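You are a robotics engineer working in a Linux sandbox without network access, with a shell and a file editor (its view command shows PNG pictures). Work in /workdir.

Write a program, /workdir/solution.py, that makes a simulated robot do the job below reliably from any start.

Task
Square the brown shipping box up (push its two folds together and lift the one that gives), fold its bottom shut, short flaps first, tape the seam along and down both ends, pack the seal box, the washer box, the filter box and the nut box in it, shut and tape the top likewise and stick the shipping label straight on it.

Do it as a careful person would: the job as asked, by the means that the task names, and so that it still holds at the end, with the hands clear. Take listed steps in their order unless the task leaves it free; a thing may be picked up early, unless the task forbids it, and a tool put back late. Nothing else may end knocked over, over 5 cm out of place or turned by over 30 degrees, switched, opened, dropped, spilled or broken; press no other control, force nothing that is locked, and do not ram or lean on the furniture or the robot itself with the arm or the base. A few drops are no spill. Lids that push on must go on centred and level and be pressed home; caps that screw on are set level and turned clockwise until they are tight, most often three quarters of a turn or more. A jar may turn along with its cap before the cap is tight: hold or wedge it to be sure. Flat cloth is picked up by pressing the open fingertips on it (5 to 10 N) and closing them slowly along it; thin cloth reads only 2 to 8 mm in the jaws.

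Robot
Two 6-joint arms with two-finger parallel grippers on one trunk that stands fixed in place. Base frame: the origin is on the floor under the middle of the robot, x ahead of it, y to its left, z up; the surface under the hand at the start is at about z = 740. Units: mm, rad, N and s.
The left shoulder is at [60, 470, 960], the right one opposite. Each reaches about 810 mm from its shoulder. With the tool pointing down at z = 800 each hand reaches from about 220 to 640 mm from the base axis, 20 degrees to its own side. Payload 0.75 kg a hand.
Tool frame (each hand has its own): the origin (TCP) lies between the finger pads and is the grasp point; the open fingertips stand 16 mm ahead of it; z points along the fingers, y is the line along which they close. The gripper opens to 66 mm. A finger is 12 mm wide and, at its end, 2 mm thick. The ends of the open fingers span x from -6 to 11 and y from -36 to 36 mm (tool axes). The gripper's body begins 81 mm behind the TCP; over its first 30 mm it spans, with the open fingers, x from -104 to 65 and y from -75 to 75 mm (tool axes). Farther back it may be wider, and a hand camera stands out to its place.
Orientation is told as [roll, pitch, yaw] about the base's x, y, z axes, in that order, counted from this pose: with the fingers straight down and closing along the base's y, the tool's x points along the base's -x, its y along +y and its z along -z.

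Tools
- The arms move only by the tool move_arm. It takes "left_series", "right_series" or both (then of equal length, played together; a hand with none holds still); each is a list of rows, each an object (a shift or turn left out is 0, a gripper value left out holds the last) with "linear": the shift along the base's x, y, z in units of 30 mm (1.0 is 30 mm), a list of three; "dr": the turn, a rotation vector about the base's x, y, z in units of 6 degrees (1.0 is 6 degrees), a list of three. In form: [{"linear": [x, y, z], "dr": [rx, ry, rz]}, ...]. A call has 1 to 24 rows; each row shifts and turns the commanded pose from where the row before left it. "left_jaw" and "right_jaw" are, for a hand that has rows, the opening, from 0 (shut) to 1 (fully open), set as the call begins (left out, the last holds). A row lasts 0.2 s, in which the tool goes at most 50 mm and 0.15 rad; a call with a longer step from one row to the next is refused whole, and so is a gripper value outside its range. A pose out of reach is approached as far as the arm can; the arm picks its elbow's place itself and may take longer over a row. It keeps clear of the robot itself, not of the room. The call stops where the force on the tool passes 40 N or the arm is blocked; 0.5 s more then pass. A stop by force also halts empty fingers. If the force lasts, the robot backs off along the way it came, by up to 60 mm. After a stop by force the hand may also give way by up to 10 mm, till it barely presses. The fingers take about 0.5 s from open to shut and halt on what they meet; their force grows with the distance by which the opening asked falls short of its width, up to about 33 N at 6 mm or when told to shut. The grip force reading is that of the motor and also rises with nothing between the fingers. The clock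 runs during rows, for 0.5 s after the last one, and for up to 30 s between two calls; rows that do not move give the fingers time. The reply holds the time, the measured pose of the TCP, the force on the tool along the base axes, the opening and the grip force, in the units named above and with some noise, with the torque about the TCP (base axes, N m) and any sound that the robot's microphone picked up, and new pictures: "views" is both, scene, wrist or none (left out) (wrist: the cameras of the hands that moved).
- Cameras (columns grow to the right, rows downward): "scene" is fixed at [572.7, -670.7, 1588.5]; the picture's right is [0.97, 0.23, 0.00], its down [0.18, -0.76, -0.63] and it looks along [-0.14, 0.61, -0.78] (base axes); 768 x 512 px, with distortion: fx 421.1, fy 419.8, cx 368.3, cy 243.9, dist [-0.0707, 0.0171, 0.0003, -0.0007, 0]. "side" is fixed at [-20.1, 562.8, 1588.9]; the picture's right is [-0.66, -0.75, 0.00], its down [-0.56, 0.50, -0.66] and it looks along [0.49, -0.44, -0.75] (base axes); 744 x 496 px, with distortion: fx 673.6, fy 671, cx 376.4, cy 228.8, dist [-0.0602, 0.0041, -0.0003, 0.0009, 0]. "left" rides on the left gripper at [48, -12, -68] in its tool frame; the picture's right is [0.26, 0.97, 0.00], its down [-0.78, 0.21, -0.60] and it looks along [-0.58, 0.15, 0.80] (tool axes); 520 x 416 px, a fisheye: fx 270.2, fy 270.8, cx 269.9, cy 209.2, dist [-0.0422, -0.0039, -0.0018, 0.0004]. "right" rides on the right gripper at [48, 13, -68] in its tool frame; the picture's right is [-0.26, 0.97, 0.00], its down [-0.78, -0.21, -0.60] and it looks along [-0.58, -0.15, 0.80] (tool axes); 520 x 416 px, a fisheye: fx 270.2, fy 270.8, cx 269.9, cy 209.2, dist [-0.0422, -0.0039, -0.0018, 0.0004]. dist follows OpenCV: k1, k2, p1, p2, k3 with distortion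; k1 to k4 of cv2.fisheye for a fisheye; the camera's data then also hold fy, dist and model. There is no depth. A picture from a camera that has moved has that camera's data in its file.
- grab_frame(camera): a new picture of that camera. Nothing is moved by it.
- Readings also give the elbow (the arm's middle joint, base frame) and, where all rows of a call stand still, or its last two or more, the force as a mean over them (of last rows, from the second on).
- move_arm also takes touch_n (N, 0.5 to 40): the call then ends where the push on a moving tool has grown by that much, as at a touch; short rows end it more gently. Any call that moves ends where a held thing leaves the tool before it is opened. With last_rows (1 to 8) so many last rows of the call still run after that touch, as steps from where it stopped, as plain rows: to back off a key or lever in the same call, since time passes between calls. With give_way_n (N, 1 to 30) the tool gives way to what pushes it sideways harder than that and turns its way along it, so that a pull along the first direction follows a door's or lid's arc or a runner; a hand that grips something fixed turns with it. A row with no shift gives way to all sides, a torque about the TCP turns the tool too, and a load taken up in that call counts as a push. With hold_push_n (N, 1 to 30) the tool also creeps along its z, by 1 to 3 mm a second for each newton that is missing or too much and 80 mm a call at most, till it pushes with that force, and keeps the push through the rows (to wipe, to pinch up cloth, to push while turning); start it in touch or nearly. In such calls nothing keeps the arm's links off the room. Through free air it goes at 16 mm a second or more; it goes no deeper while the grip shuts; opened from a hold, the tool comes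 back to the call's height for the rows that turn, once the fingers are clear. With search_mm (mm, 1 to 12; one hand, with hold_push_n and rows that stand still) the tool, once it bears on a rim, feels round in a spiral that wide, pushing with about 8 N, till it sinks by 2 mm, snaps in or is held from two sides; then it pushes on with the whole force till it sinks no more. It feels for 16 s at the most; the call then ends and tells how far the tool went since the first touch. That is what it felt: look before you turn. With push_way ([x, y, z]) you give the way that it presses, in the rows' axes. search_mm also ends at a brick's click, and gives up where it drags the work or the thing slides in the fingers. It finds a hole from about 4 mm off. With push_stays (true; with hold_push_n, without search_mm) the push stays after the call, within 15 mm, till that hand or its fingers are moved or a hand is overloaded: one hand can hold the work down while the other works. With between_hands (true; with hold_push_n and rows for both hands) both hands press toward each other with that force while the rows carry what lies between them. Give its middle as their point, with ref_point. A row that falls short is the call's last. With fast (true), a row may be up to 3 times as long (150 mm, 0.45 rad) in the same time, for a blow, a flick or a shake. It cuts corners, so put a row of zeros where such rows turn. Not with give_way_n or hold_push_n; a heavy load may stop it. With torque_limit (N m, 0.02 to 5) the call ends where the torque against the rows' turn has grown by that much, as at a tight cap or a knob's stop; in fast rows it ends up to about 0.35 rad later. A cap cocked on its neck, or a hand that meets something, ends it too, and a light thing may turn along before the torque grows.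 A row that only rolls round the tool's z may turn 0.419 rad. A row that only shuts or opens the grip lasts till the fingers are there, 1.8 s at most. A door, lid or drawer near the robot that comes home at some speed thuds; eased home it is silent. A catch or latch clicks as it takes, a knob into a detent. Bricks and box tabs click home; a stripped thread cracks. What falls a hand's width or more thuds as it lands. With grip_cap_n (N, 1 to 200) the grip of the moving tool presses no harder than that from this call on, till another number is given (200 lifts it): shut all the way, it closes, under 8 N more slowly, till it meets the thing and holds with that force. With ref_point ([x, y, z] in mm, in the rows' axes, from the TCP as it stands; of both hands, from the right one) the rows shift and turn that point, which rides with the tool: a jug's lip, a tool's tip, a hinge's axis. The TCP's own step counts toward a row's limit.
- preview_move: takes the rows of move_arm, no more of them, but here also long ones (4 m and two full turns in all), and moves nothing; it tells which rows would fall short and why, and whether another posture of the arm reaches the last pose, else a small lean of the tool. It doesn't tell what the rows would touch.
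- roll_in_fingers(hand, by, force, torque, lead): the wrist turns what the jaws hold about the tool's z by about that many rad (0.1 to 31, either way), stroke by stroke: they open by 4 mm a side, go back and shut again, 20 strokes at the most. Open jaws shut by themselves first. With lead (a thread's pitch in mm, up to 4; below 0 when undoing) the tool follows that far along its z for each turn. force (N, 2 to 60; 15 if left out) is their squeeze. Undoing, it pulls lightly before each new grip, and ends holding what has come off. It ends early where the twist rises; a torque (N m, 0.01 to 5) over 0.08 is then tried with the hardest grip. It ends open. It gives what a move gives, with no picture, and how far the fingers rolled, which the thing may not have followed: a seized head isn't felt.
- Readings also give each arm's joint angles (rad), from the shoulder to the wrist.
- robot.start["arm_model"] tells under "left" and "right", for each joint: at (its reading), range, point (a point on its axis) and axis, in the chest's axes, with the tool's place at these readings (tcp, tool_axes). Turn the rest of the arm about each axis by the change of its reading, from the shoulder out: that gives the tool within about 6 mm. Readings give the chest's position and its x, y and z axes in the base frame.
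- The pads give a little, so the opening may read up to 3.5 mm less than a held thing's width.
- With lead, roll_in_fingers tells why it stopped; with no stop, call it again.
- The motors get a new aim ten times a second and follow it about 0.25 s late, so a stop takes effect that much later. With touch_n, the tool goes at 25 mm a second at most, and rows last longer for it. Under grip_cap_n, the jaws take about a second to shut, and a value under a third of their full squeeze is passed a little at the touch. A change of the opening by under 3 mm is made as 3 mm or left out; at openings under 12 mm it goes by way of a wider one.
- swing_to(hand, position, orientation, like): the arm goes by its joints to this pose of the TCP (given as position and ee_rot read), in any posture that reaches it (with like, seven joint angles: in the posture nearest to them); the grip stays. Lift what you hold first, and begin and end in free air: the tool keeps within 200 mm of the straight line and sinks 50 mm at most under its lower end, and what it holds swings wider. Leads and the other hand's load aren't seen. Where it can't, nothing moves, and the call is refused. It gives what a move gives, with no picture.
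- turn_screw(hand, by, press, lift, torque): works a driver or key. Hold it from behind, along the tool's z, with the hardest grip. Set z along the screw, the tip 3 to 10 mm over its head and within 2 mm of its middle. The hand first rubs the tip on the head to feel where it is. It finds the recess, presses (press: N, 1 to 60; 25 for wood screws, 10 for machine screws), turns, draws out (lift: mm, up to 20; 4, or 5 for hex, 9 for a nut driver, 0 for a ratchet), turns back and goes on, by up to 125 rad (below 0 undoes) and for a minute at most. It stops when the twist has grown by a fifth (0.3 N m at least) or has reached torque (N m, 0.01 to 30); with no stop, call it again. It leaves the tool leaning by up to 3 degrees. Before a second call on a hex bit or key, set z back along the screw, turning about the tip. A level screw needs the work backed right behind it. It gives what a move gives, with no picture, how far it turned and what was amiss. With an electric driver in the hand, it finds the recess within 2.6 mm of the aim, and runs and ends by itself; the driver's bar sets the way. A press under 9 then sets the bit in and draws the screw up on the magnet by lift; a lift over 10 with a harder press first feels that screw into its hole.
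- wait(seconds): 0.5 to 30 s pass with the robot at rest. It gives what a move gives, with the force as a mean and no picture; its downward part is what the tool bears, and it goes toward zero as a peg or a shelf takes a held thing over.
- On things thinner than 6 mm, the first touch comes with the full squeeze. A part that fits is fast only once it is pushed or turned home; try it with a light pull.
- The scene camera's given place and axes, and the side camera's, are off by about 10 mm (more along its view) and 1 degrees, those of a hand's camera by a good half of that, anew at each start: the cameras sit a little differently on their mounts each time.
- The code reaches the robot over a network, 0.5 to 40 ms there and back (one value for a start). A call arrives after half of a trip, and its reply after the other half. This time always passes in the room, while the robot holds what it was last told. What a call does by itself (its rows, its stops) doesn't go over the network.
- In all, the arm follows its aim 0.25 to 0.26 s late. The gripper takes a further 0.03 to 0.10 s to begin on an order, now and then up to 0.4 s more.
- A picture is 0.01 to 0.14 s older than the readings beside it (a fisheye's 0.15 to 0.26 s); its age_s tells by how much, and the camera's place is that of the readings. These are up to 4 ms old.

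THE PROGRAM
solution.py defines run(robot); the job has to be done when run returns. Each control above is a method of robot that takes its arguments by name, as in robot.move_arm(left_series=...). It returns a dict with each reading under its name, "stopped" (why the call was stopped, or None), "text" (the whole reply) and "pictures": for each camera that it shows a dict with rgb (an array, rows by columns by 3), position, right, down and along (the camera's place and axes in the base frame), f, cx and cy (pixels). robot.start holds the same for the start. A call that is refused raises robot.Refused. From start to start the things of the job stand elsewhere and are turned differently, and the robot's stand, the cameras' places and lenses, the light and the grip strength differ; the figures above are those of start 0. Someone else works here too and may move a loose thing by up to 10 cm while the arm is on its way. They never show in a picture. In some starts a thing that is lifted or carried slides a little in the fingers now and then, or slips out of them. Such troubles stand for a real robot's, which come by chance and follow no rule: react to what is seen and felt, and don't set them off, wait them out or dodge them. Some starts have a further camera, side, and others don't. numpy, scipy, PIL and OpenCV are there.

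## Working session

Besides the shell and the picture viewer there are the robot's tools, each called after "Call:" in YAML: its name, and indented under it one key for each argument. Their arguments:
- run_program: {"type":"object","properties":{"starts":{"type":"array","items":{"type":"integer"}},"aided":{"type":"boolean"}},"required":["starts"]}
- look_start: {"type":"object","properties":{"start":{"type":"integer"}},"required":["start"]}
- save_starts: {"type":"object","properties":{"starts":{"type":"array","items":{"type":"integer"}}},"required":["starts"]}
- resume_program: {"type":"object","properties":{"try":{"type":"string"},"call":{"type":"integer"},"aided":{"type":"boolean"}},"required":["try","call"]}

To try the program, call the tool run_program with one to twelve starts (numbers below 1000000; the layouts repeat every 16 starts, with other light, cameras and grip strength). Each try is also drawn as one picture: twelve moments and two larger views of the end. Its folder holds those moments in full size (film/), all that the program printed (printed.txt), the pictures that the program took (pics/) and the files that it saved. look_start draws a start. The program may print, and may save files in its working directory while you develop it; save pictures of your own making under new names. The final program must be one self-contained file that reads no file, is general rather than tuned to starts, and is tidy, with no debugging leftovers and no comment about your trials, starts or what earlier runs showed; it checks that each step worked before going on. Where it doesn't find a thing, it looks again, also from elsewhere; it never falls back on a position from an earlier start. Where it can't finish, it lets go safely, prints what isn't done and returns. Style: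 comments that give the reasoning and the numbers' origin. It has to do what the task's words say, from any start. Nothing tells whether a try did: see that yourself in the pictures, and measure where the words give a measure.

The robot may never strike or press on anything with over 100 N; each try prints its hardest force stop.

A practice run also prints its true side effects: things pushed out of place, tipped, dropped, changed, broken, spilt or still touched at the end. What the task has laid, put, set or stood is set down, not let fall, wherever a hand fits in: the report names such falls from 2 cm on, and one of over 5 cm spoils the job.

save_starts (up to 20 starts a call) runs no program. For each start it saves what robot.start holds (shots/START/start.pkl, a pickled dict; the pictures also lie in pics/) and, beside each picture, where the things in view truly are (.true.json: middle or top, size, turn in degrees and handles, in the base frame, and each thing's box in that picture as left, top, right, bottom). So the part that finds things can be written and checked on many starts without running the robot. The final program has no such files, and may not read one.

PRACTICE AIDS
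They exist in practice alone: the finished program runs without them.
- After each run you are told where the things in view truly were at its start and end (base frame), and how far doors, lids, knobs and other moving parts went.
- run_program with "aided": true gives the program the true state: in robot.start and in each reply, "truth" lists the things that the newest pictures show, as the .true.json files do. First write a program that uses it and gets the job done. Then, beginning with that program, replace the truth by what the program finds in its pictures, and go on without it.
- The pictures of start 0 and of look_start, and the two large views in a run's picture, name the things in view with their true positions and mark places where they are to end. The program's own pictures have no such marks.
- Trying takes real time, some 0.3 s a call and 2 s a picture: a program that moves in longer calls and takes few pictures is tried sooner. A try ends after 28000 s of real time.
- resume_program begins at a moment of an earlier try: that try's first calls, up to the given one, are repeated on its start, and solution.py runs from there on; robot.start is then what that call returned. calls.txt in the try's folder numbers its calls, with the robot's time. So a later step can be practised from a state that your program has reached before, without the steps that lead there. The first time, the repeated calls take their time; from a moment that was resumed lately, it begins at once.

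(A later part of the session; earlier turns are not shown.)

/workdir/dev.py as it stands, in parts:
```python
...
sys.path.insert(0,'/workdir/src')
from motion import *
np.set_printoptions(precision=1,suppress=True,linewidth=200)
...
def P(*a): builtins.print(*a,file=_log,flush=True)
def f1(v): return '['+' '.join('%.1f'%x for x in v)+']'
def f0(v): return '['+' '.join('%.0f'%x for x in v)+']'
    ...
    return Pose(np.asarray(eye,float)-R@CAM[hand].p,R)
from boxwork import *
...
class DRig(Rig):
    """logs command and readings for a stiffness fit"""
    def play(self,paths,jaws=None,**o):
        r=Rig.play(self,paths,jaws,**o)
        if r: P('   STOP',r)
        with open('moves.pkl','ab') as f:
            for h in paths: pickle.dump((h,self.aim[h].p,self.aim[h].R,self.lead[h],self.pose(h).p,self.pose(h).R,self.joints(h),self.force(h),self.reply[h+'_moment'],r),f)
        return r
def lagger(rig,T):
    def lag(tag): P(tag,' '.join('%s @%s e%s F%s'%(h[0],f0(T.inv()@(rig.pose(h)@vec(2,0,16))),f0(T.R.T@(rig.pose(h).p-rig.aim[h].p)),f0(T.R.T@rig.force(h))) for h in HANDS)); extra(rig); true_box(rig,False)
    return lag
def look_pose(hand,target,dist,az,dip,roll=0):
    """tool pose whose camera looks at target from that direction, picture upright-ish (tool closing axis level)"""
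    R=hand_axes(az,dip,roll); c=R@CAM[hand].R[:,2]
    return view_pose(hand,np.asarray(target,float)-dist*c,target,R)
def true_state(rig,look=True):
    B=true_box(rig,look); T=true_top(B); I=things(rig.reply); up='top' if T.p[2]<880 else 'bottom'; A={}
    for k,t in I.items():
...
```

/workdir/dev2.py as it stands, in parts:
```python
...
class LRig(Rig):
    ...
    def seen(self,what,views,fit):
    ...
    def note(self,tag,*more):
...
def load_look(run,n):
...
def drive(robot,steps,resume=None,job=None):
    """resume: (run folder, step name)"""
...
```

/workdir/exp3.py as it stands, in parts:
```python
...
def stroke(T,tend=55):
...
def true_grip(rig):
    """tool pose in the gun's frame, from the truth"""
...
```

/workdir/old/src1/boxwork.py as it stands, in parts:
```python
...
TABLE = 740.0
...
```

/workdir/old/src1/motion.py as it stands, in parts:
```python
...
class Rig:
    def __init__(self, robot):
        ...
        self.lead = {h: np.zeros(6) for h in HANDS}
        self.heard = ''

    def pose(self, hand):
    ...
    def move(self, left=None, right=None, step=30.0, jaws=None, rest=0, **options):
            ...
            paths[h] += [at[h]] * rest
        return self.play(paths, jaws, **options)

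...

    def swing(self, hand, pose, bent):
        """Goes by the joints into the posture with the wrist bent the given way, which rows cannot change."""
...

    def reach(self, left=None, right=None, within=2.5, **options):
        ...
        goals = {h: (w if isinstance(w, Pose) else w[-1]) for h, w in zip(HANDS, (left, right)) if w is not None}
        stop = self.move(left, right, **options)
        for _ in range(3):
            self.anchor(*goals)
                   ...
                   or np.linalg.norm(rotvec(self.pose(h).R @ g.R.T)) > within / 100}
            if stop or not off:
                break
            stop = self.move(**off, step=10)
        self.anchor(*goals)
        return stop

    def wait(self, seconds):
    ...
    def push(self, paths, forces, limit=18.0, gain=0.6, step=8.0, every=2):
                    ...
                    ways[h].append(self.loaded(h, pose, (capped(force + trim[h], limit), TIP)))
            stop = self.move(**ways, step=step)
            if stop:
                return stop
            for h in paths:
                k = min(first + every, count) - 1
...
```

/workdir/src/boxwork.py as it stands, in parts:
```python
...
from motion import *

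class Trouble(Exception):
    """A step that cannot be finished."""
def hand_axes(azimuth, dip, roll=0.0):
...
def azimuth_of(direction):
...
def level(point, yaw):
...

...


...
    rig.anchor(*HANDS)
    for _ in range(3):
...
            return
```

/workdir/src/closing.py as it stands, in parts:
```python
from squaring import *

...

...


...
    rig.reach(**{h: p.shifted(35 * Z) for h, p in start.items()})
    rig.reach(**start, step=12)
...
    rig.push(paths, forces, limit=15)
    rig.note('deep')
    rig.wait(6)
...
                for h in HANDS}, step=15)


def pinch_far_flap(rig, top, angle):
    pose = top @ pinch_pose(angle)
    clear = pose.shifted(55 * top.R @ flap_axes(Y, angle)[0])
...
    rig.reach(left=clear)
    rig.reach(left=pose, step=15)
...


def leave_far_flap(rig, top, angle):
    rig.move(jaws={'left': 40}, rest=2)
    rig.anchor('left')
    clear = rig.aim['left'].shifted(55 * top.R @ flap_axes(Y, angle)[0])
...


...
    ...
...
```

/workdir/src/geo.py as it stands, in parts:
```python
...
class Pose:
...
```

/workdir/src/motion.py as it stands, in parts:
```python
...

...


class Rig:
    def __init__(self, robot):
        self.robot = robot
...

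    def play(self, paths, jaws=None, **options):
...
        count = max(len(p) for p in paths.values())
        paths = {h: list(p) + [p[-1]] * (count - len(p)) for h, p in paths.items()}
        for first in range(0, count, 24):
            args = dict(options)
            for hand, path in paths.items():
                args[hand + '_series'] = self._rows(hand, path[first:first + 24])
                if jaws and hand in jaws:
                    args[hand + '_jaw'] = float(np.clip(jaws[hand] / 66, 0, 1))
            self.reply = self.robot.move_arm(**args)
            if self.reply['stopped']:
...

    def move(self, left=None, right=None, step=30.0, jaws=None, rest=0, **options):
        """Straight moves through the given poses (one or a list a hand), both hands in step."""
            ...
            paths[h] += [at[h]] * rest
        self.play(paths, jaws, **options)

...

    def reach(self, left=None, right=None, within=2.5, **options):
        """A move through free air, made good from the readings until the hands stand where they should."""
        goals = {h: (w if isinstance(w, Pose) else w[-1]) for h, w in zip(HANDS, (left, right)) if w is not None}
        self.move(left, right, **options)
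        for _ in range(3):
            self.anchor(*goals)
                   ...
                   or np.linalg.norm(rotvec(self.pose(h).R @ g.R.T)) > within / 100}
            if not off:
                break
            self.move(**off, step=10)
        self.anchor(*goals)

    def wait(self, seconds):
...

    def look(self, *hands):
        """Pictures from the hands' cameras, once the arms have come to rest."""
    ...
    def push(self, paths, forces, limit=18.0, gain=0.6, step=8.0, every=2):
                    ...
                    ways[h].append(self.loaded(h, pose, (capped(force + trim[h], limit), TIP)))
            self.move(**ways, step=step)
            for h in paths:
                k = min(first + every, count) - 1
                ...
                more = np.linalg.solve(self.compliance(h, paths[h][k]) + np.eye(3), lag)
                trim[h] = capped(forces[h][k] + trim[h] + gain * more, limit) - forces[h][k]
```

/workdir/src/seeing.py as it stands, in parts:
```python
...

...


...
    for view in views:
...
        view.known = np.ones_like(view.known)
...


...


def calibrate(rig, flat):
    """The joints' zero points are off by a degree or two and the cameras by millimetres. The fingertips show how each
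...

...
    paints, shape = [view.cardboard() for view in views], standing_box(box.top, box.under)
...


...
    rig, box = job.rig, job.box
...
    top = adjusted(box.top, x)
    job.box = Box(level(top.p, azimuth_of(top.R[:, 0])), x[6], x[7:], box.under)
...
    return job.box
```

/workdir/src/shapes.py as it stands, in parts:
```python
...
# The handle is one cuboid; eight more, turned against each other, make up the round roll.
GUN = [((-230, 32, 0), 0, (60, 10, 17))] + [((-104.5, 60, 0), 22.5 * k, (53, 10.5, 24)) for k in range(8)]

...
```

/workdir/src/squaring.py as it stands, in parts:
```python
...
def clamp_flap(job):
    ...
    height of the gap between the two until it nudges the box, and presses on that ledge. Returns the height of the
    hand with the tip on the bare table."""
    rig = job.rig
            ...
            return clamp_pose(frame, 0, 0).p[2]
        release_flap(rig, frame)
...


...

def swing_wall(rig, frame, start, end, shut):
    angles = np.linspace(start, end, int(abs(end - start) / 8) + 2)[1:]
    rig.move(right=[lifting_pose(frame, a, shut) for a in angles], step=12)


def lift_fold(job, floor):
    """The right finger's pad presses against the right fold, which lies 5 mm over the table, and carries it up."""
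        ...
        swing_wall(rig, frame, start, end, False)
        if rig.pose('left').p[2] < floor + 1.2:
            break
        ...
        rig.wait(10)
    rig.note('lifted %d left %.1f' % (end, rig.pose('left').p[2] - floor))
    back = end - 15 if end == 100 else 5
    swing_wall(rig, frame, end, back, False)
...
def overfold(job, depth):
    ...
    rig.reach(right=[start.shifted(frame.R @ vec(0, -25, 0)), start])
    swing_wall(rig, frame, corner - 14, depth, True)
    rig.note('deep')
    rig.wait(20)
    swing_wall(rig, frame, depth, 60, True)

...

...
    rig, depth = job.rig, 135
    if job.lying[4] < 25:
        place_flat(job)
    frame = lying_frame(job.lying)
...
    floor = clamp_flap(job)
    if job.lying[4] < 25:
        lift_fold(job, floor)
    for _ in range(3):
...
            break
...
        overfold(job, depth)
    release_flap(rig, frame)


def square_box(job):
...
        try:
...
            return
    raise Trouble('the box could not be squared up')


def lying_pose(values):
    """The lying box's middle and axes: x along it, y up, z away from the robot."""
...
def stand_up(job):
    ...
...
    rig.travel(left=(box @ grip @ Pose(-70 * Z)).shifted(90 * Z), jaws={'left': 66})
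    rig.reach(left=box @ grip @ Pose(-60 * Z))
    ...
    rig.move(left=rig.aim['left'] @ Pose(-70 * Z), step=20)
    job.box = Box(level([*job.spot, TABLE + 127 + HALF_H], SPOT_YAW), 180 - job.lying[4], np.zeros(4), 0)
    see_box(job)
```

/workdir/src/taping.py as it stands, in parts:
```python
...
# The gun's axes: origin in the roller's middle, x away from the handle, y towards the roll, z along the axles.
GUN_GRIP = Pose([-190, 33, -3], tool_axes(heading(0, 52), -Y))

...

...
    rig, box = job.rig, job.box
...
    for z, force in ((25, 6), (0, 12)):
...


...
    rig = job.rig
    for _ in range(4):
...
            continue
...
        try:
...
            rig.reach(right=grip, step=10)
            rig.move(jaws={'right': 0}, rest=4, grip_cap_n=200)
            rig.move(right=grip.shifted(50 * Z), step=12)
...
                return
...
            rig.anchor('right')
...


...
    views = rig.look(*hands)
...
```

```bash
cd /workdir; python3 - <<'E'
p='src/motion.py'; s=open(p).read()
a=s.index('    def play(self'); b=s.index('    def move(self')
s=s[:a]+'''    def play(self, paths, jaws=None, **options):
        """Runs lists of poses, one a row, in calls of 24 rows at most."""
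        count = max(len(p) for p in paths.values())
        paths = {h: list(p) + [p[-1]] * (count - len(p)) for h, p in paths.items()}
        for first in range(0, count, 24):
            args = dict(options)
            for hand, path in paths.items():
                args[hand + '_series'] = self._rows(hand, path[first:first + 24])
                if jaws and hand in jaws:
                    args[hand + '_jaw'] = float(np.clip(jaws[hand] / 66, 0, 1))
            self.reply = self.robot.move_arm(**args)
            if self.reply['stopped']:
                self.lead.update({h: np.zeros(6) for h in paths})
                self.anchor(*paths)
                raise Snag(self.reply['stopped'])
            short = [h for h in paths if any(key.startswith(h + ' hand') and 'reach' in key for key in self.reply)]
            self.anchor(*short)

'''+s[b:]
s=s.replace('''class Rig:
''','''class Snag(Exception):
    """A move that was stopped by a force or a lost grip, or that did not have its effect."""


class Rig:
''')
s=s.replace("        self.heard = ''\n","").replace("return self.play(","self.play(")
a=s.index('    def swing(self'); b=s.index('    def reach(self')
s=s[:a]+s[b:]
s=s.replace("        stop = self.move(left, right, **options)\n","        self.move(left, right, **options)\n").replace("if stop or not off:","if not off:").replace("            stop = self.move(**off, step=10)\n        self.anchor(*goals)\n        return stop\n","            self.move(**off, step=10)\n        self.anchor(*goals)\n")
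s=s.replace("""            stop = self.move(**ways, step=step)
            if stop:
                return stop
""","            self.move(**ways, step=step)\n").replace("- forces[h][k]\n        return None\n","- forces[h][k]\n")
open(p,'w').write(s)

p='src/boxwork.py'; s=open(p).read()
s+='''

def park(rig, *hands):
    """Out of the other hand's way, higher than anything on the table."""
    rig.travel(**{h: Pose([320, 400 * SIDE[h], 1100], hand_axes(-20 * SIDE[h], 75)) for h in hands})


def withdraw(rig, height):
    """After a snag: lets go of any flap, and takes both hands straight up."""
    rig.anchor(*HANDS)
    for _ in range(3):
        with suppress(Snag):
            rig.move(jaws={h: max(rig.width(h), 20) for h in HANDS}, rest=2, grip_cap_n=200)
            rig.move(**{h: rig.aim[h] @ Pose(-15 * Z) for h in HANDS}, step=10)
            rig.rise(height, *HANDS)
            return
'''
s=s.replace("from motion import *","from contextlib import suppress\nfrom motion import *")
open(p,'w').write(s)

p='src/squaring.py'; s=open(p).read()
a=s.index('def swing_wall'); b=s.index('def lift_fold')
s=s[:a]+'''def swing_wall(rig, frame, start, end, shut):
    angles = np.linspace(start, end, int(abs(end - start) / 8) + 2)[1:]
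    rig.move(right=[lifting_pose(frame, a, shut) for a in angles], step=12)


'''+s[b:]
s=s.replace("stop = swing_wall(","swing_wall(").replace("if stop or rig.pose","if rig.pose").replace("""    if not swing_wall(rig, frame, corner - 14, depth, True):
        rig.note('deep')
        rig.wait(20)
""","""    swing_wall(rig, frame, corner - 14, depth, True)
    rig.note('deep')
    rig.wait(20)
""")
s=s.replace("            rig.note('  in', frame.inv() @ (rig.pose('left') @ vec(3, -2, 16)))\n","").replace("        rig.note('table', frame.p)\n","").replace("    rig.note('table', frame.p)\n","").replace("        rig.note('clamped')\n","")
s=s.replace("        rig.note('lifted %d left %.1f' % (end, rig.pose('left').p[2] - floor))\n","").replace("    back = end - 15","    rig.note('lifted %d left %.1f' % (end, rig.pose('left').p[2] - floor))\n    back = end - 15")
a=s.index('def square_box'); b=s.index('def lying_pose')
s=s[:a]+'''def open_up(job):
    rig, depth = job.rig, 135
    if job.lying[4] < 25:
        place_flat(job)
    frame = lying_frame(job.lying)
    rig.travel(left=clamp_pose(frame, -160, 130), right=wedge_pose(frame, -285, 170), jaws={'left': 0, 'right': 66})
    floor = clamp_flap(job)
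    if job.lying[4] < 25:
        lift_fold(job, floor)
    for _ in range(3):
        if rig.pose('left').p[2] < floor + 1.2 or not 25 < see_corner(job, ['right']) < 86:
            break
        depth = 135 if job.lying[4] < 65 else min(150, depth + 91 - job.lying[4])
        overfold(job, depth)
    release_flap(rig, frame)


def square_box(job):
    for _ in range(5):
        try:
            open_up(job)
        except Snag:
            withdraw(job.rig, TABLE + 220)
        if see_corner(job, HANDS) > 83:
            return
    raise Trouble('the box could not be squared up')


'''+s[b:]
s=s.replace("        release_flap(rig, frame)\n    return None\n","        release_flap(rig, frame)\n    raise Snag('the fingertip missed the flap')\n").replace("hand with the tip on the bare table, or None.","hand with the tip on the bare table.")
s=s.replace("    rig.travel(left=(box @ grip @ Pose(-70 * Z))","    park(rig, 'right')\n    rig.travel(left=(box @ grip @ Pose(-70 * Z))")
s=s.replace("180 - job.lying[4], np.zeros(4), 0)\n","180 - job.lying[4], np.zeros(4), 0)\n    see_box(job)\n")
open(p,'w').write(s)

p='src/closing.py'; s=open(p).read()
a=s.index('def fold_short_flaps')
s=s[:a].replace("from boxwork import *","from squaring import *")+'''def above(top, pose):
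    """The pose lifted until the fingertips clear the upright flaps."""
    return pose.shifted(max(0, top.p[2] + 115 - pose.p[2]) * Z)


def fold_short_flaps(job):
    """A crease keeps two thirds of a fold that is held for some seconds, so 152 degrees leave the flaps level."""
    rig, top, rests = job.rig, job.box.top, {'left': job.box.left, 'right': job.box.right}
    start = {h: top @ short_pose(h, rests[h] - 16) for h in HANDS}
    rig.travel(**{h: above(top, p) for h, p in start.items()}, jaws={h: 0 for h in HANDS})
    rig.reach(**{h: p.shifted(35 * Z) for h, p in start.items()})
    rig.reach(**start, step=12)
    angles = {h: np.r_[np.linspace(rests[h] - 4, 152, 14), 152, 152] for h in HANDS}
    paths = {h: [top @ short_pose(h, a) for a in angles[h]] for h in HANDS}
    forces = {h: [-top.R @ flap_axes(-SIDE[h] * X, a)[1] * crease_force(a, rests[h], 7) for a in angles[h]] for h in HANDS}
    rig.push(paths, forces, limit=15)
    rig.note('deep')
    rig.wait(6)
    rig.move(**{h: [top @ short_pose(h, 120), top @ short_pose(h, 90), above(top, top @ short_pose(h, 90))]
                for h in HANDS}, step=15)


def pinch_far_flap(rig, top, angle):
    pose = top @ pinch_pose(angle)
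    clear = pose.shifted(55 * top.R @ flap_axes(Y, angle)[0])
    rig.travel(left=above(top, clear), jaws={'left': 44})
    rig.reach(left=clear)
    rig.reach(left=pose, step=15)
    rig.move(jaws={'left': 0}, rest=3, grip_cap_n=200)
    if rig.width('left') < 1:
        raise Snag('the far flap is not between the fingers')


def leave_far_flap(rig, top, angle):
    rig.move(jaws={'left': 40}, rest=2)
    rig.anchor('left')
    clear = rig.aim['left'].shifted(55 * top.R @ flap_axes(Y, angle)[0])
    rig.move(left=[clear, above(top, clear)], step=20)


def off_spot(job):
    distance, angle = apart(job.box.top, level([*job.spot, job.box.top.p[2]], SPOT_YAW))
    return distance > 14 or angle > 5


def drag_to_spot(job):
    rig, box = job.rig, job.box
    goal = level([*job.spot, box.top.p[2]], SPOT_YAW)
    park(rig, 'right')
    pinch_far_flap(rig, box.top, box.far)
    rig.reach(left=goal @ pinch_pose(box.far), step=10)
    leave_far_flap(rig, goal, box.far)
    box.top = goal


def fold_near_flap(job):
    """The left hand holds the far flap. It gives by a centimetre, and the box with it, so the right hand follows."""
    rig, top, rest = job.rig, job.box.top, job.box.near
    pinch_far_flap(rig, top, job.box.far)
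    hold, across = rig.pose('left'), top.R[:, 1]
    start = top @ long_pose('right', rest - 14)
    beside = start.shifted(-across * np.interp(rest, [-30, 0], [30, 5]))
    rig.travel(right=above(top, beside), jaws={'right': 0})
    rig.reach(right=[beside, start], step=20)
    angle, shift = rest - 8, 0.0
    for _ in range(16):
        to = min(90, angle + 15)
        force = -top.R @ flap_axes(-Y, to)[1] * crease_force(to, rest, 9)
        rig.move(right=rig.loaded('right', (top @ long_pose('right', to)).shifted(shift * across), (force, TIP)),
                 left=rig.loaded('left', hold, (-across * (force @ across), np.zeros(3))), step=8)
        shift = (rig.pose('left').p - hold.p) @ across
        _, y, z = top.inv() @ (rig.pose('right') @ TIP) - hinge_of(-Y) - shift * Y
        angle = np.degrees(np.arctan2(y, z) + np.arcsin(min(1, 6 / np.hypot(y, z))))
        if to == 90:
            break
    rig.note('near down')
    rig.wait(2)
    rig.move(right=[(top @ long_pose('right', a)).shifted(shift * across) for a in (70, 45, 20)]
             + [(top @ back_stop(30)).shifted(70 * Z)], left=hold, step=15)
    leave_far_flap(rig, top, job.box.far)


def fold_far_flap(job):
    """The right hand, which is stiff that way, backs the near wall."""
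    rig, top, rest = job.rig, job.box.top, job.box.far
    start = top @ long_pose('left', rest - 16)
    beside = start.shifted(top.R[:, 1] * np.interp(rest, [-30, 0], [25, 5]))
    rig.travel(left=above(top, beside), right=above(top, top @ back_stop(25)), jaws={'left': 0, 'right': 60})
    rig.reach(left=[beside, start], right=[(top @ back_stop(25)).shifted(30 * Z), top @ back_stop(15)], step=20)
    rig.move(right=top @ back_stop(-3), step=6)
    angles = np.r_[np.arange(rest - 4, 85, 11), 90, 90, 90]
    rig.push({'left': [top @ long_pose('left', a) for a in angles]},
             {'left': [-top.R @ flap_axes(Y, a)[1] * crease_force(a, rest, 8) for a in angles]}, limit=15, every=1)
    rig.note('far down')
    rig.wait(2)
    rig.move(left=[top @ long_pose('left', a) for a in (75, 55, 35)] + [(top @ long_pose('left', 25)).shifted(40 * Z)], step=15)
    rig.move(right=(top @ back_stop(50)).shifted(70 * Z))


def fold_flaps(job):
    """Short flaps first. The long ones spring back to about 50 degrees, from where one hand can press both down."""
    for _ in range(12):
        box = job.box
        expected = box.flaps.copy()
        if off_spot(job) and box.far < 20:
            step = drag_to_spot
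        elif min(box.left, box.right) < 78 and max(box.near, box.far) < 20:
            step, expected[:2] = fold_short_flaps, 90
        elif box.near < 38:
            step, expected[2] = fold_near_flap, 50
        elif box.far < 38:
            step, expected[3] = fold_far_flap, 50
        else:
            return
        job.rig.note('-- ' + step.__name__, '')
        try:
            step(job)
        except Snag:
            withdraw(job.rig, box.top.p[2] + 115)
        see_box(job, expected)
    raise Trouble('the flaps could not be folded')
'''
open(p,'w').write(s)

p='src/taping.py'; s=open(p).read()
a=s.index('def hold_flaps')
s=s[:a]+'''def hold_flaps(job):
    """Presses both long flaps shut and measures the box again, as the press may shift it."""
    rig, box = job.rig, job.box
    rig.travel(left=box.top @ straddle(95), jaws={'left': 66})
    rig.reach(left=box.top @ straddle(58))
    for z, force in ((25, 6), (0, 12)):
        rig.move(left=rig.loaded('left', box.top @ straddle(z), (-force * Z, TIP)), step=6)
    rig.note('held')
    see_box(job, [90] * 4, ['right'])


def take_gun(job):
    rig = job.rig
    for _ in range(4):
        job.gun = see_gun(rig, job.gun, 300)
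        rig.travel(right=(job.gun @ GUN_GRIP).shifted(110 * Z))
        rig.reach(right=(job.gun @ GUN_GRIP).shifted(65 * Z))
        fit, gun = fit_gun(rig.look('right'), job.gun)
        rig.seen('the tape gun', None, fit)
        if fit.quality < 0.6 or apart(gun, job.gun)[0] > 15:
            rig.rise(TABLE + 200, 'right')
            continue
        job.gun, grip = gun, gun @ GUN_GRIP
        try:
            rig.reach(right=grip.shifted(35 * Z), jaws={'right': 55})
            rig.reach(right=grip, step=10)
            rig.move(jaws={'right': 0}, rest=4, grip_cap_n=200)
            rig.move(right=grip.shifted(50 * Z), step=12)
            if 15 < rig.width('right') < 28:
                return
        except Snag:
            rig.anchor('right')
        rig.move(jaws={'right': 55}, rest=3)
        rig.rise(TABLE + 200, 'right')
    raise Trouble('the tape gun could not be taken')


def see_grip(rig, grip, hands):
    """The gun's weight turns it between the pads, so its place in the hand is measured."""
    views = rig.look(*hands)
    handle = rig.pose('right') @ grip.inv() @ Pose(GUN_GRIP.p)
    parts = [(p - GUN_GRIP.p, yaw, half) for p, yaw, half in GUN]
    fit = locate(views, [view.warm() for view in views], rigid(parts, handle),
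                 [[0, 0, 0, 0, droop, 0] for droop in (0, -6, 6, -12)], [5, 1, 5, 2, 8, 1.5], np.zeros(6), enough=0.8)
    rig.seen('the grip', views, fit)
    return Pose(GUN_GRIP.p) @ adjusted(handle, fit.x).inv() @ rig.pose('right') if fit.quality > 0.5 else grip


def roll(rig, top, grip, points, step=6):
    for point in points:
        # With the tape stuck on, a stop by force must not end the stroke.
        with suppress(Snag):
            rig.move(right=top @ gun_at(*point) @ grip, step=step)
        rig.gunlog(top, grip)


def lay_tape(job, grip):
    rig, top = job.rig, job.box.top
    rig.reach(right=top @ gun_at(148, -57, 0) @ grip)
    roll(rig, top, grip, [(110, -57, 0), (78, -57, 0), (78, -35, 0, -3), (90, -15, 0, -4), (100, 8, 0, -4), (98, 14, 5, -4),
                          (85, -6, 10, -6), (40, -6, 15, -8), (-10, -6, 20, -8)])
    rig.move(left=top @ straddle(25, -95), step=8)
    rig.anchor('left')
    rig.move(left=top @ side_hold(30), jaws={'left': 0})
    rig.reach(left=top @ side_hold(15))
    rig.move(left=rig.loaded('left', top @ side_hold(0), (-9 * Z, TIP)), step=6)
    roll(rig, top, grip, [(-50, -8, 25, -8), (-95, -8, 35, -8), (-125, -6, 45, -8), (-147, 2, 53, -6), (-147, -10, 53, -5),
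                          (-115, -10, 53, -5), (-96, -10, 53, -5), (-96, -45, 53, -5), (-96, -62, 53, -5), (-150, -62, 45, -5)])
    roll(rig, top, grip, [(-160, -20, 35), (-160, 30, 30), (-160, 75, 25)], step=15)
    rig.move(right=top @ gun_at(-60, 75, 10, -60) @ grip, left=(top @ side_hold(80)).shifted(top.R @ vec(-20, 40, 0)), step=20)


def return_gun(job, grip):
    rig = job.rig
    rig.travel(right=[job.box.top @ gun_at(140, 60, 0, -100) @ grip, (job.gun @ grip).shifted(110 * Z)])
    grip = see_grip(rig, grip, ['right'])
    rig.reach(right=(job.gun @ grip).shifted(40 * Z))
    rig.reach(right=(job.gun @ grip).shifted(2 * Z), step=8)
    rig.move(jaws={'right': 50}, rest=3)
    rig.rise(TABLE + 200, 'right')


def tape_seam(job):
    rig = job.rig
    hold_flaps(job)
    take_gun(job)
    rig.travel(right=[(job.gun @ GUN_GRIP).shifted(110 * Z), job.box.top @ gun_at(175, 30, 0) @ GUN_GRIP])
    grip = see_grip(rig, GUN_GRIP, HANDS)
    rig.griplog(grip)
    rig.anchor('right')
    lay_tape(job, grip)
    return_gun(job, grip)
    see_box(job, [90] * 4)
'''
open(p,'w').write(s)

p='src/seeing.py'; s=open(p).read()
a=s.index('def see_gun'); b=s.index('def calibrate')
s=s[:a]+'''GUN_MIDDLE = vec(-140, 50, 0)


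def fit_gun(views, guess):
    """The gun lying on its mat: the fit, and the pose of its roller."""
    for view in views:
        # The mat is as dark as the fingers, but here they hide little.
        view.known = np.ones_like(view.known)
    middle, parts = guess @ Pose(GUN_MIDDLE), [(p - GUN_MIDDLE, yaw, half) for p, yaw, half in GUN]
    fit = locate(views, [view.warm() for view in views], rigid(parts, middle), [np.zeros(6)], [30, 30, 1, 0, 0, 10],
                 [170, 200, 0, 0, 0, 50], enough=0.75)
    return fit, adjusted(middle, fit.x) @ Pose(-GUN_MIDDLE)


def see_gun(rig, guess, distance):
    fit = sight(rig, ['right'], guess @ GUN_MIDDLE, lambda views: fit_gun(views, guess)[0], 'the tape gun', distance, 78)
    return adjusted(guess @ Pose(GUN_MIDDLE), fit.x) @ Pose(-GUN_MIDDLE)


'''+s[b:]
a=s.index('def fit_box')
s=s[:a]+'''def fit_box(views, box, flaps):
    paints, shape = [view.cardboard() for view in views], standing_box(box.top, box.under)
    guesses = [np.r_[np.zeros(6), box.corner, angles] for angles in (flaps, box.flaps)]
    return locate(views, paints, shape, guesses, [20, 20, 1.5, 1, 1, 8, 4] + [25] * 4, [120, 120, 0, 0, 0, 35, 0] + [0] * 4)


def see_box(job, flaps=None, hands=HANDS):
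    rig, box = job.rig, job.box
    rig.rise(box.top.p[2] + 115, *hands)
    x = sight(rig, hands, box.top.p, lambda views: fit_box(views, box, box.flaps if flaps is None else flaps), 'the box').x
    top = adjusted(box.top, x)
    job.box = Box(level(top.p, azimuth_of(top.R[:, 0])), x[6], x[7:], box.under)
    rig.note('   top', job.box.top.p, azimuth_of(top.R[:, 0]))
    return job.box
'''
open(p,'w').write(s)

p='dev2.py'; s=open(p).read()
a=s.index('    def play(self'); b=s.index('    def look(self')
s=s[:a]+'''    def play(self,paths,jaws=None,**o):
        fr=[f for f in traceback.extract_stack() if '/src/' in f.filename and 'motion' not in f.filename or f.filename.endswith('built.py') and f.name not in dir(Rig)]
        at=(fr[-1].name,fr[-1].lineno) if fr else ''
        try: Rig.play(self,paths,jaws,**o)
        except Snag as e:
            P('   STOP',at,str(e)[:90],{h:f0(self.force(h)) for h in paths}); raise
        short=[k[:40]+':'+str(v)[:60] for k,v in self.reply.items() if ' hand' in k]
        if short: P('   SHORT',at,short)
    def gunlog(self,T,G):
        if not getattr(LRig,'verbose',0): return
        import exp3; exp3.gunlog(self,T,G)
    def griplog(self,G):
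        import exp3
        P('   seen grip',f1(G.p),'delta %.1f'%np.degrees(np.arctan2(-G.R[2,2],G.R[0,2])),'twist %.1f'%np.degrees(np.arcsin(G.R[1,2]))); exp3.true_grip(self)
'''+s[b:]
open(p,'w').write(s)
E
sed -i 's/^from boxwork import \*$/from boxwork import *\nSPOT,SPOT_YAW=vec(395,-28),-32.0/' dev.py
sed -i "s/l in calls:/l in calls:/" ck
cat > solution.py <<'E'
import sys
sys.path.insert(0,'/workdir')
from dev2 import *
from taping import *
LRig.verbose=1
def run(robot):
    drive(robot,[survey,square_box,stand_up,('fold1',fold_flaps),('tape1',tape_seam)],('067_start0','stand_up'))
E
./py -c "import solution, exp3"; ./ck 067
```

```text
067_start0 survey@1 extra_looks@28 square_box@39 stand_up@119 look@131 end@137
```

Call:
resume_program:
  try: "067_start0"
  call: 119
  aided: true

```text
start 0: the program ran to its end; ended at 370 s after 142 calls; force stops 0; side effects: ct carton back bottom is still touched; ct carton front bottom is still touched; picture: runs/068_start0/film.png
truly, at the start (base frame, mm): brown shipping box middle [438.0, 69.0, 742.0], turned -101.0 degrees; seal box middle [442.0, 400.0, 764.0], turned -44.0 degrees; brown shipping box inside top [394.0, 78.0, 818.0], turned -101.0 degrees; washer box middle [513.0, 470.0, 766.0], turned -49.0 degrees; filter box middle [533.0, 307.0, 763.0], turned -47.0 degrees; nut box middle [604.0, 377.0, 765.0], turned -43.0 degrees; shipping label middle [439.0, -465.0, 821.0], turned -94.0 degrees; order board middle [519.0, 392.0, 743.0], turned -136.0 degrees; brown shipping box back bottom flap middle [321.0, -60.0, 751.0], turned to 0.0 degrees (shut 90.0, open 0.0); brown shipping box back wall middle [408.0, -78.0, 751.0], turned to 178.0 degrees (shut 90.0, open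 0.0); brown shipping box front bottom flap middle [351.0, 87.0, 742.0], turned to 0.0 degrees (shut 90.0, open 0.0); brown shipping box right wall middle [401.0, -113.0, 744.0], turned to 2.0 degrees (shut 90.0, open 0.0); brown shipping box left bottom flap middle [362.0, 120.0, 748.0], turned to 0.0 degrees (shut 90.0, open 0.0); brown shipping box left wall middle [445.0, 103.0, 748.0], turned to 2.0 degrees (shut 90.0, open 0.0); brown shipping box back top flap middle [495.0, -96.0, 751.0], turned to 0.0 degrees (shut 90.0, open 0.0); brown shipping box left top flap middle [528.0, 87.0, 748.0], turned to 0.0 degrees (shut 90.0, open 0.0)
truly, at the end (base frame, mm): brown shipping box middle [338.0, -103.0, 866.0], turned -31.0 degrees; seal box middle [442.0, 400.0, 764.0], turned -44.0 degrees; brown shipping box inside top [377.0, -37.0, 911.0], turned -31.0 degrees; washer box middle [513.0, 470.0, 766.0], turned -49.0 degrees; filter box middle [533.0, 307.0, 763.0], turned -47.0 degrees; nut box middle [604.0, 377.0, 765.0], turned -43.0 degrees; shipping label middle [439.0, -465.0, 821.0], turned -94.0 degrees; brown shipping box left bottom flap middle [315.0, -1.0, 913.0], turned to 90.0 degrees (shut 90.0, open 0.0); brown shipping box left wall middle [282.0, 19.0, 866.0], turned to 88.3 degrees (shut 90.0, open 0.0); brown shipping box front bottom flap middle [357.0, -70.0, 917.0], turned to 90.2 degrees (shut 90.0, open 0.0); brown shipping box back bottom flap middle [400.0, -6.0, 917.0], turned to 90.3 degrees (shut 90.0, open 0.0); brown shipping box back wall middle [419.0, 27.0, 866.0], turned to 91.7 degrees (shut 90.0, open 0.0); brown shipping box left top flap middle [282.0, 19.0, 781.0], turned to 0.0 degrees (shut 90.0, open 0.0);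 brown shipping box right bottom flap middle [442.0, -74.0, 913.0], turned to 90.0 degrees (shut 90.0, open 0.0); red tape gun middle [410.0, -327.0, 775.0], turned -4.0 degrees; brown shipping box front top flap middle [338.0, -102.0, 778.0], turned to 1.9 degrees (shut 90.0, open 0.0)
truly, parts that move: brown shipping box back bottom flap turns from 90 (shut) to 0 (open) degrees: 0 at the start, -3.8 to 90.3 on the way, 90.3 at the end; brown shipping box back wall turns from 90 (shut) to 0 (open) degrees: 178 at the start, 45 to 178 on the way, 91.7 at the end; brown shipping box front bottom flap turns from 90 (shut) to 0 (open) degrees: 0 at the start, -4.1 to 90.3 on the way, 90.2 at the end; brown shipping box right wall turns from 90 (shut) to 0 (open) degrees: 2 at the start, 2 to 135 on the way, 88.4 at the end; brown shipping box left bottom flap turns from 90 (shut) to 0 (open) degrees: 0 at the start, 0 to 149.3 on the way, 90 at the end; brown shipping box left wall turns from 90 (shut) to 0 (open) degrees: 2 at the start, 2 to 135 on the way, 88.3 at the end; brown shipping box back top flap turns from 90 (shut) to 0 (open) degrees: 0 at the start, 0 to 4 on the way, 0.2 at the end; brown shipping box left top flap turns from 90 (shut) to 0 (open) degrees: 0 at the start, 0 to 0 on the way, 0 at the end
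```

```bash
cd /workdir; ./last
```

```text
== 068_start0  (261 calls)
=== stand_up t171 n1
pinched 2.3
down l e[3 0 -1] F[3 -4 6] r e[2 2 7] F[2 2 1] [323 -91 867] y-30.0 t90 c82 
  see#1 the box q0.91 n257 [-12 6 -1 0 -0 0 98 2 1 0 3] | [322 -90 866] y-30.0 t90 c82 ft=2
   top [372.8 -33.7 918.5] -31.6
=== fold1 t198 n18
-- fold_short_flaps 
deep l e[14 2 7] F[3 3 3] r e[-20 14 4] F[-7 1 5] [323 -94 866] y-32.0 t90 c86 lb=149 rb=150
  see#2 the box q0.89 n270 [-1 -4 -1 -0 -0 -2 92 95 96 -1 -1] | [322 -94 866] y-33.0 t90 c87 lb=96 rb=97
   top [370.0 -36.4 917.8] -33.9
-- fold_near_flap 
near down l e[-9 -7 -0] F[1 -8 5] r e[7 7 20] F[6 10 9] [316 -101 866] y-34.0 t90 c89 bb=-2 fb=90 lb=90 rb=90 ft=5
  see#3 the box q0.87 n252 [-2 -4 -0 0 -0 -1 91 89 89 49 -1] | [318 -97 866] y-34.0 t90 c88 fb=51 lb=90 rb=90
   top [365.8 -38.6 917.3] -34.9
-- drag_to_spot 
  see#4 the box q0.87 n252 [-0 1 -0 0 -0 0 91 88 89 49 -1] | [336 -103 866] y-31.0 t90 c88 fb=51 lb=89 rb=90
   top [380.4 -44.0 917.1] -31.7
-- fold_far_flap 
far down l e[-6 -8 13] F[-4 0 10] r e[0 -0 -1] F[-2 -4 1] [340 -101 866] y-31.0 t90 c89 bb=90 fb=50 lb=90 rb=90 bt=4
  see#5 the box q0.89 n222 [-1 3 0 0 -0 1 91 90 88 48 52] | [338 -101 866] y-31.0 t90 c88 bb=52 fb=50 lb=90 rb=90
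   top [381.5 -41.1 917.3] -31.1
=== tape1 t308 n102
held l e[3 -7 28] F[-1 -1 22] r e[4 4 2] F[-3 -2 -3] [338 -102 866] y-31.0 t90 c88 bb=90 fb=90 lb=90 rb=90 ft=2
  see#6 the box q0.89 n148 [1 -0 0 0 0 -0 92 81 85 92 86] | [338 -102 866] y-31.0 t90 c88 bb=90 fb=90 lb=90 rb=90 ft=2
   top [382.2 -41.7 917.5] -31.3
  see#7 the tape gun q0.82 n70 [-0 -0 0 0 0 0] | 
  see#8 the tape gun q0.59 n41 [-2 -0 0 0 0 -0] | [410 -327 775] y-4.0 t0
  see#9 the tape gun q0.79 n67 [-0 0 0 0 0 0] | 
  see#10 the tape gun q0.59 n40 [-1 -1 0 0 0 -0] | [410 -327 775] y-4.0 t0
  see#11 the tape gun q0.76 n65 [0 -0 0 0 0 -0] | 
  see#12 the tape gun q0.52 n38 [-2 -0 0 0 0 -0] | [410 -327 775] y-4.0 t0
  see#13 the tape gun q0.80 n68 [-1 0 0 0 0 0] | 
  see#14 the tape gun q0.55 n39 [-1 -0 0 0 0 -0] | [410 -327 775] y-4.0 t0
TROUBLE the tape gun could not be taken
```

```bash
cd /workdir; cat > tmp/a.py <<'E'
from dev2 import *
from taping import *
from tools import *
g=Pose([410,-331,775],turn(Z,-5))@Pose([141.5,-50.5,0]); ims=[]
for k in (7,8):
    v,d=load_look('068',k); fit,gun=fit_gun(v,g); print(fit.x,fit.quality,fit.support); ims+=[marks(v[0],fit,0,1.3)]
ims.append(cv2.resize(np.dstack([(v[0].warm()*255).astype(np.uint8)]*3),None,fx=.7,fy=.7))
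save('tmp/v.png',montage(ims,3,0.8))
E
./py tmp/a.py
```

```text
[ 0.2  0.2  0.1  0.   0.  -0.2] 0.8352941176470589 [(71, 80)]
[-1.5  0.1  0.4  0.   0.  -0.4] 0.5857142857142857 [(41, 65)]
```

View /workdir/tmp/v.png

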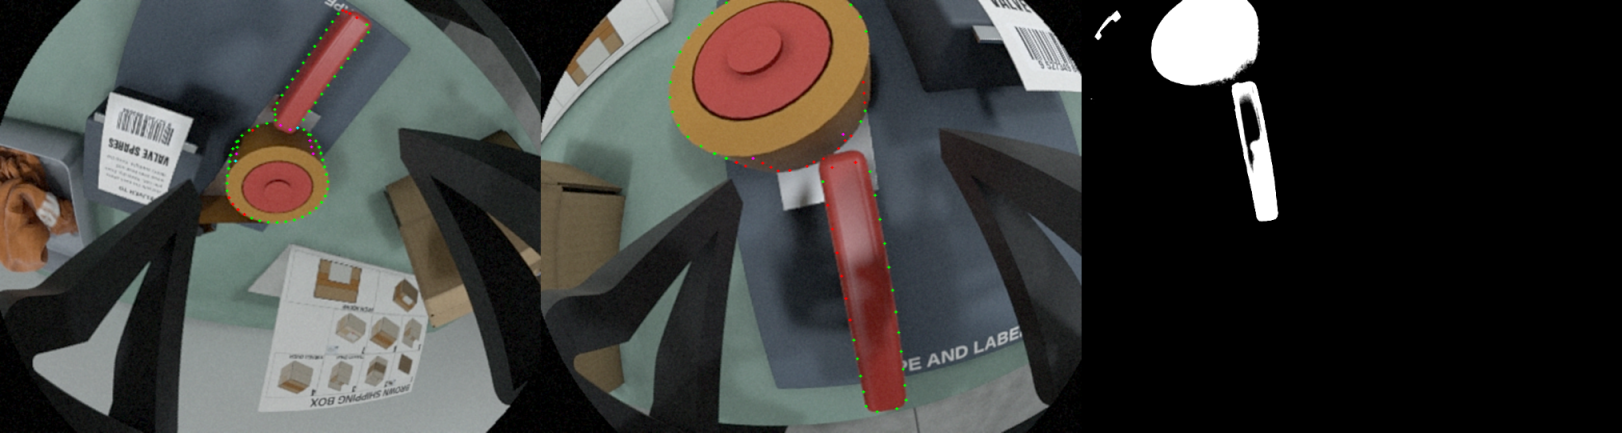

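```bash
cd /workdir; cat > tmp/a.py <<'E'
from dev2 import *
from taping import *
import seeing
g=Pose([410,-331,775],turn(Z,-5))@Pose([141.5,-50.5,0])
V=[load_look('068',k)[0] for k in (7,8,10,12)]
def score(p):
    seeing.GUN=[((p[0],p[1],p[2]),0,(p[3],p[4],p[5]))]+[((-104.5,60,0),22.5*k,(p[6],p[6]*0.199,p[7])) for k in range(8)]
    s=[]
    for v in V:
        w=v[0]; w.known[:]=1
        f=Fit(v,[w.warm()],rigid([(q-GUN_MIDDLE,y,h) for q,y,h in seeing.GUN],g@Pose(GUN_MIDDLE)),np.zeros(6),[30,30,1,0,0,10],reaches=(10,4,3)); s.append(f.quality)
    return np.mean(s),s
p=np.array([-230,32,0,60,10,17,53,24.]); best=score(p)[0]
for it in range(2):
  for i in range(8):
    for d in (1,-1,.5,-.5):
        while True:
            q=p.copy(); q[i]+=d; s=score(q)[0]
            if s>best+0.003: p,best=q,s
            else: break
print(p,score(p))
E
time ./py tmp/a.py
```

```text
[-227.    33.5    1.    60.    10.    16.    53.    24. ] (np.float64(0.7327346301305729), [0.8452380952380952, 0.6865671641791045, 0.7230769230769231, 0.676056338028169])
real	0m6.088s
user	0m6.037s
sys	0m0.113s
```

```bash
cd /workdir; sed -i 's/((-230, 32, 0), 0, (60, 10, 17))/((-228, 33.5, 0), 0, (60, 10.5, 16.5))/' src/shapes.py
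sed -i 's/if fit.quality < 0.6 or apart(gun, job.gun)/if fit.quality < 0.45 or apart(gun, job.gun)/; s/GUN_GRIP = Pose(\[-190, 33, -3\]/GUN_GRIP = Pose([-190, 33.5, -3]/' src/taping.py
sed -i "s/('067_start0','stand_up')/('068_start0','tape1')/" solution.py; ./ck 068
```

```text
068_start0 stand_up@120 fold1@137 tape1@221
```

Call:
resume_program:
  try: "068_start0"
  call: 221
  aided: true

```text
start 0: the program ran to its end; ended at 423 s after 77 calls; force stops 0; side effects: none; picture: runs/069_start0/film.png
truly, at the start (base frame, mm): brown shipping box middle [438.0, 69.0, 742.0], turned -101.0 degrees; seal box middle [442.0, 400.0, 764.0], turned -44.0 degrees; brown shipping box inside top [394.0, 78.0, 818.0], turned -101.0 degrees; washer box middle [513.0, 470.0, 766.0], turned -49.0 degrees; filter box middle [533.0, 307.0, 763.0], turned -47.0 degrees; nut box middle [604.0, 377.0, 765.0], turned -43.0 degrees; shipping label middle [439.0, -465.0, 821.0], turned -94.0 degrees; order board middle [519.0, 392.0, 743.0], turned -136.0 degrees; brown shipping box back bottom flap middle [321.0, -60.0, 751.0], turned to 0.0 degrees (shut 90.0, open 0.0); brown shipping box back wall middle [408.0, -78.0, 751.0], turned to 178.0 degrees (shut 90.0, open 0.0); brown shipping box front bottom flap middle [351.0, 87.0, 742.0], turned to 0.0 degrees (shut 90.0, open 0.0); brown shipping box right wall middle [401.0, -113.0, 744.0], turned to 2.0 degrees (shut 90.0, open 0.0); brown shipping box left bottom flap middle [362.0, 120.0, 748.0], turned to 0.0 degrees (shut 90.0, open 0.0); brown shipping box left wall middle [445.0, 103.0, 748.0], turned to 2.0 degrees (shut 90.0, open 0.0); brown shipping box back top flap middle [495.0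, -96.0, 751.0], turned to 0.0 degrees (shut 90.0, open 0.0); brown shipping box left top flap middle [528.0, 87.0, 748.0], turned to 0.0 degrees (shut 90.0, open 0.0)
truly, at the end (base frame, mm): brown shipping box middle [341.0, -95.0, 866.0], turned -29.0 degrees; seal box middle [442.0, 400.0, 764.0], turned -44.0 degrees; brown shipping box inside top [379.0, -28.0, 911.0], turned -29.0 degrees; washer box middle [513.0, 470.0, 766.0], turned -49.0 degrees; filter box middle [533.0, 307.0, 763.0], turned -47.0 degrees; nut box middle [604.0, 377.0, 765.0], turned -43.0 degrees; shipping label middle [439.0, -465.0, 821.0], turned -94.0 degrees; brown shipping box front bottom flap middle [360.0, -62.0, 917.0], turned to 90.3 degrees (shut 90.0, open 0.0); brown shipping box left bottom flap middle [316.0, 6.0, 913.0], turned to 90.0 degrees (shut 90.0, open 0.0); brown shipping box back bottom flap middle [401.0, 3.0, 917.0], turned to 90.3 degrees (shut 90.0, open 0.0); brown shipping box right bottom flap middle [445.0, -64.0, 913.0], turned to 90.1 degrees (shut 90.0, open 0.0); brown shipping box left wall middle [283.0, 26.0, 866.0], turned to 88.2 degrees (shut 90.0, open 0.0); brown shipping box back wall middle [420.0, 37.0, 866.0], turned to 91.8 degrees (shut 90.0, open 0.0); brown shipping box right wall middle [478.0, -84.0, 866.0], turned to 88.2 degrees (shut 90.0, open 0.0); brown shipping box front top flap middle [341.0, -95.0, 778.0], turned to 0.9 degrees (shut 90.0, open 0.0); brown shipping box left top flap middle [283.0, 26.0, 782.0], turned to 0.0 degrees (shut 90.0, open 0.0)
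truly, parts that move: brown shipping box back bottom flap turns from 90 (shut) to 0 (open) degrees: 0 at the start, -3.8 to 90.3 on the way, 90.3 at the end; brown shipping box back wall turns from 90 (shut) to 0 (open) degrees: 178 at the start, 87.6 to 178 on the way, 91.8 at the end; brown shipping box front bottom flap turns from 90 (shut) to 0 (open) degrees: 0 at the start, -4.1 to 90.3 on the way, 90.3 at the end; brown shipping box right wall turns from 90 (shut) to 0 (open) degrees: 2 at the start, 2 to 92.4 on the way, 88.2 at the end; brown shipping box left bottom flap turns from 90 (shut) to 0 (open) degrees: 0 at the start, 0 to 149.3 on the way, 90 at the end; brown shipping box left wall turns from 90 (shut) to 0 (open) degrees: 2 at the start, 2 to 92.4 on the way, 88.2 at the end; brown shipping box back top flap turns from 90 (shut) to 0 (open) degrees: 0 at the start, -0.2 to 4 on the way, 1.4 at the end; brown shipping box left top flap turns from 90 (shut) to 0 (open) degrees: 0 at the start, 0 to 0 on the way, 0 at the end
```

```bash
cd /workdir; ./last
```

```text
== 069_start0  (298 calls)
=== tape1 t309 n1
held l e[3 -6 28] F[-2 0 23] r e[4 4 2] F[-4 -3 -2] [338 -102 866] y-31.0 t90 c88 bb=90 fb=90 lb=90 rb=90 ft=2
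  see#1 the box q0.89 n147 [1 0 0 0 0 -0 92 91 85 91 86] | [338 -102 866] y-31.0 t90 c88 bb=90 fb=90 lb=90 rb=90 ft=2
   top [382.2 -41.1 917.5] -31.2
  see#2 the tape gun q0.75 n64 [1 -0 -0 0 0 1] | 
  see#3 the tape gun q0.70 n46 [-3 -1 1 0 0 -1] | [410 -327 775] y-4.0 t0
  see#4 the grip q0.53 n38 [3 0 -1 0 3 0] | 
   seen grip [-193.4 33.4 -1.9] delta 48.8 twist -0.3
   grip p [-196.1 36.7 -1.2] delta 46.9 twist 0.3 w 21.6
 cmd [110 -0 -57] read [126 -2 -59] true [120 5 -61] tau 1 lean 2 dl 47 tw 0 F[9 12 -4] w21.6 fb=90 bb=90
 cmd [78 0 -57] read [115 -6 -57] true [120 3 -61] tau 5 lean 3 dl 46 tw -2 F[11 10 -3] w22.1 fb=90 bb=90
   HEARD heard: rip
 cmd [78 -3 -35] read [113 -7 -37] true [121 2 -41] tau 6 lean 2 dl 46 tw -2 F[7 1 -10] w22.1 fb=90 bb=90
   >> heard: rip
   HEARD heard: rip
 cmd [90 -4 -15] read [113 -6 -15] true [119 5 -19] tau 5 lean 3 dl 45 tw -2 F[-2 -8 -9] w22.1 fb=90 bb=90
   >> heard: rip
 cmd [100 -4 8] read [110 -2 13] true [113 9 9] tau 3 lean 3 dl 46 tw -1 F[-4 -10 -8] w21.9 fb=90 bb=90
 cmd [98 -4 14] read [108 -0 15] true [111 10 11] tau 8 lean 3 dl 46 tw -1 F[7 11 1] w21.9 fb=90 bb=90
   HEARD heard: rip
 cmd [85 -6 -6] read [112 -0 9] true [116 9 6] tau 15 lean 4 dl 46 tw -2 F[6 8 4] w21.9 fb=90 bb=90
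   >> heard: rip
   HEARD heard: rip
 cmd [40 -8 -6] read [51 2 14] true [65 14 14] tau 22 lean 6 dl 45 tw -4 F[2 8 5] w22.8 fb=90 bb=90
   >> heard: rip
   HEARD heard: rip
 cmd [-10 -8 -6] read [5 -2 13] true [15 9 14] tau 26 lean 5 dl 45 tw -3 F[1 -1 4] w22.3 fb=90 bb=90
   >> heard: rip
   HEARD heard: rip
   HEARD heard: rip, rip
 cmd [-50 -8 -8] read [-37 1 13] true [-30 10 14] tau 30 lean 6 dl 45 tw -2 F[3 -5 -1] w22.1 bb=90 fb=90
   >> heard: rip, rip
   HEARD heard: rip, rip
 cmd [-95 -8 -8] read [-82 0 11] true [-78 9 13] tau 40 lean 5 dl 45 tw -2 F[5 -7 -1] w22.1 bb=90 fb=90
   >> heard: rip, rip
   HEARD heard: rip
 cmd [-125 -8 -6] read [-116 -2 10] true [-111 8 14] tau 50 lean 5 dl 45 tw -2 F[7 -8 -3] w22.1 bb=90 fb=90
   >> heard: rip
 cmd [-147 -6 2] read [-141 -1 12] true [-142 7 11] tau 55 lean 5 dl 45 tw -0 F[9 -10 -6] w21.6 bb=90 fb=90
 cmd [-147 -5 -10] read [-142 0 -1] true [-143 8 -1] tau 55 lean 5 dl 45 tw -0 F[-1 1 -0] w21.6 bb=90 fb=90
 cmd [-115 -5 -10] read [-127 -2 -8] true [-133 9 -13] tau 52 lean 7 dl 44 tw 1 F[-13 10 -4] w21.9 bb=90 fb=90
   HEARD heard: rip
 cmd [-96 -5 -10] read [-118 -2 -8] true [-131 9 -20] tau 48 lean 8 dl 44 tw 3 F[-14 8 -4] w22.3 bb=90 fb=90
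   >> heard: rip
   HEARD heard: rip
 cmd [-96 -5 -45] read [-116 -1 -38] true [-131 16 -50] tau 48 lean 10 dl 42 tw 3 F[-6 -0 0] w22.5 bb=90 fb=90
   >> heard: rip
 cmd [-96 -5 -62] read [-114 -2 -55] true [-132 19 -68] tau 47 lean 11 dl 41 tw 4 F[-6 -1 1] w22.8 bb=90 fb=90
 cmd [-150 -5 -62] read [-142 -2 -52] true [-160 16 -63] tau 41 lean 8 dl 42 tw 4 F[8 -8 -5] w22.8 bb=90 fb=90
 cmd [-160 0 -20] read [-154 4 -16] true [-174 24 -26] tau 31 lean 8 dl 41 tw 4 F[-2 1 -9] w22.8 bb=90 fb=90
 cmd [-160 0 30] read [-155 5 33] true [-171 24 24] tau 27 lean 7 dl 42 tw 4 F[-1 1 -9] w22.5 bb=90 fb=90
   HEARD heard: snap
 cmd [-160 0 75] read [-156 8 83] true [-174 29 77] tau 22 lean 8 dl 41 tw 4 F[1 -1 -9] w22.5 bb=90 fb=90
   >> heard: snap
  see#5 the grip q0.48 n22 [3 0 1 0 7 -1] | 
  see#6 the box q0.86 n266 [-3 6 0 0 -0 1 91 96 84 86 85] | [341 -95 866] y-29.0 t90 c88 bb=90 fb=90 lb=90 rb=90
   top [383.3 -34.3 917.8] -29.9
=== end t423 n77
```

```bash
cd /workdir; cat > tmp/a.py <<'E'
from dev2 import *
from tools import *
import glob
v,d=load_look('069',6); ims=[gamma(w.rgb,.8) for w in v]
v,d=load_look('069',4); ims+=[gamma(w.rgb,.8) for w in v]
f=sorted(glob.glob('runs/069_start0/film/*'))
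ims+=[cv2.resize(rd(x)[120:328,260:520],None,fx=2,fy=2,interpolation=cv2.INTER_CUBIC) for x in (f[-3],f[-1])]
print(f[-4:])
save('tmp/v.png',montage(ims,3,0.9))
E
./py tmp/a.py
```

```text
['runs/069_start0/film/08_332s.png', 'runs/069_start0/film/09_369s.png', 'runs/069_start0/film/10_389s.png', 'runs/069_start0/film/11_423s.png']
```

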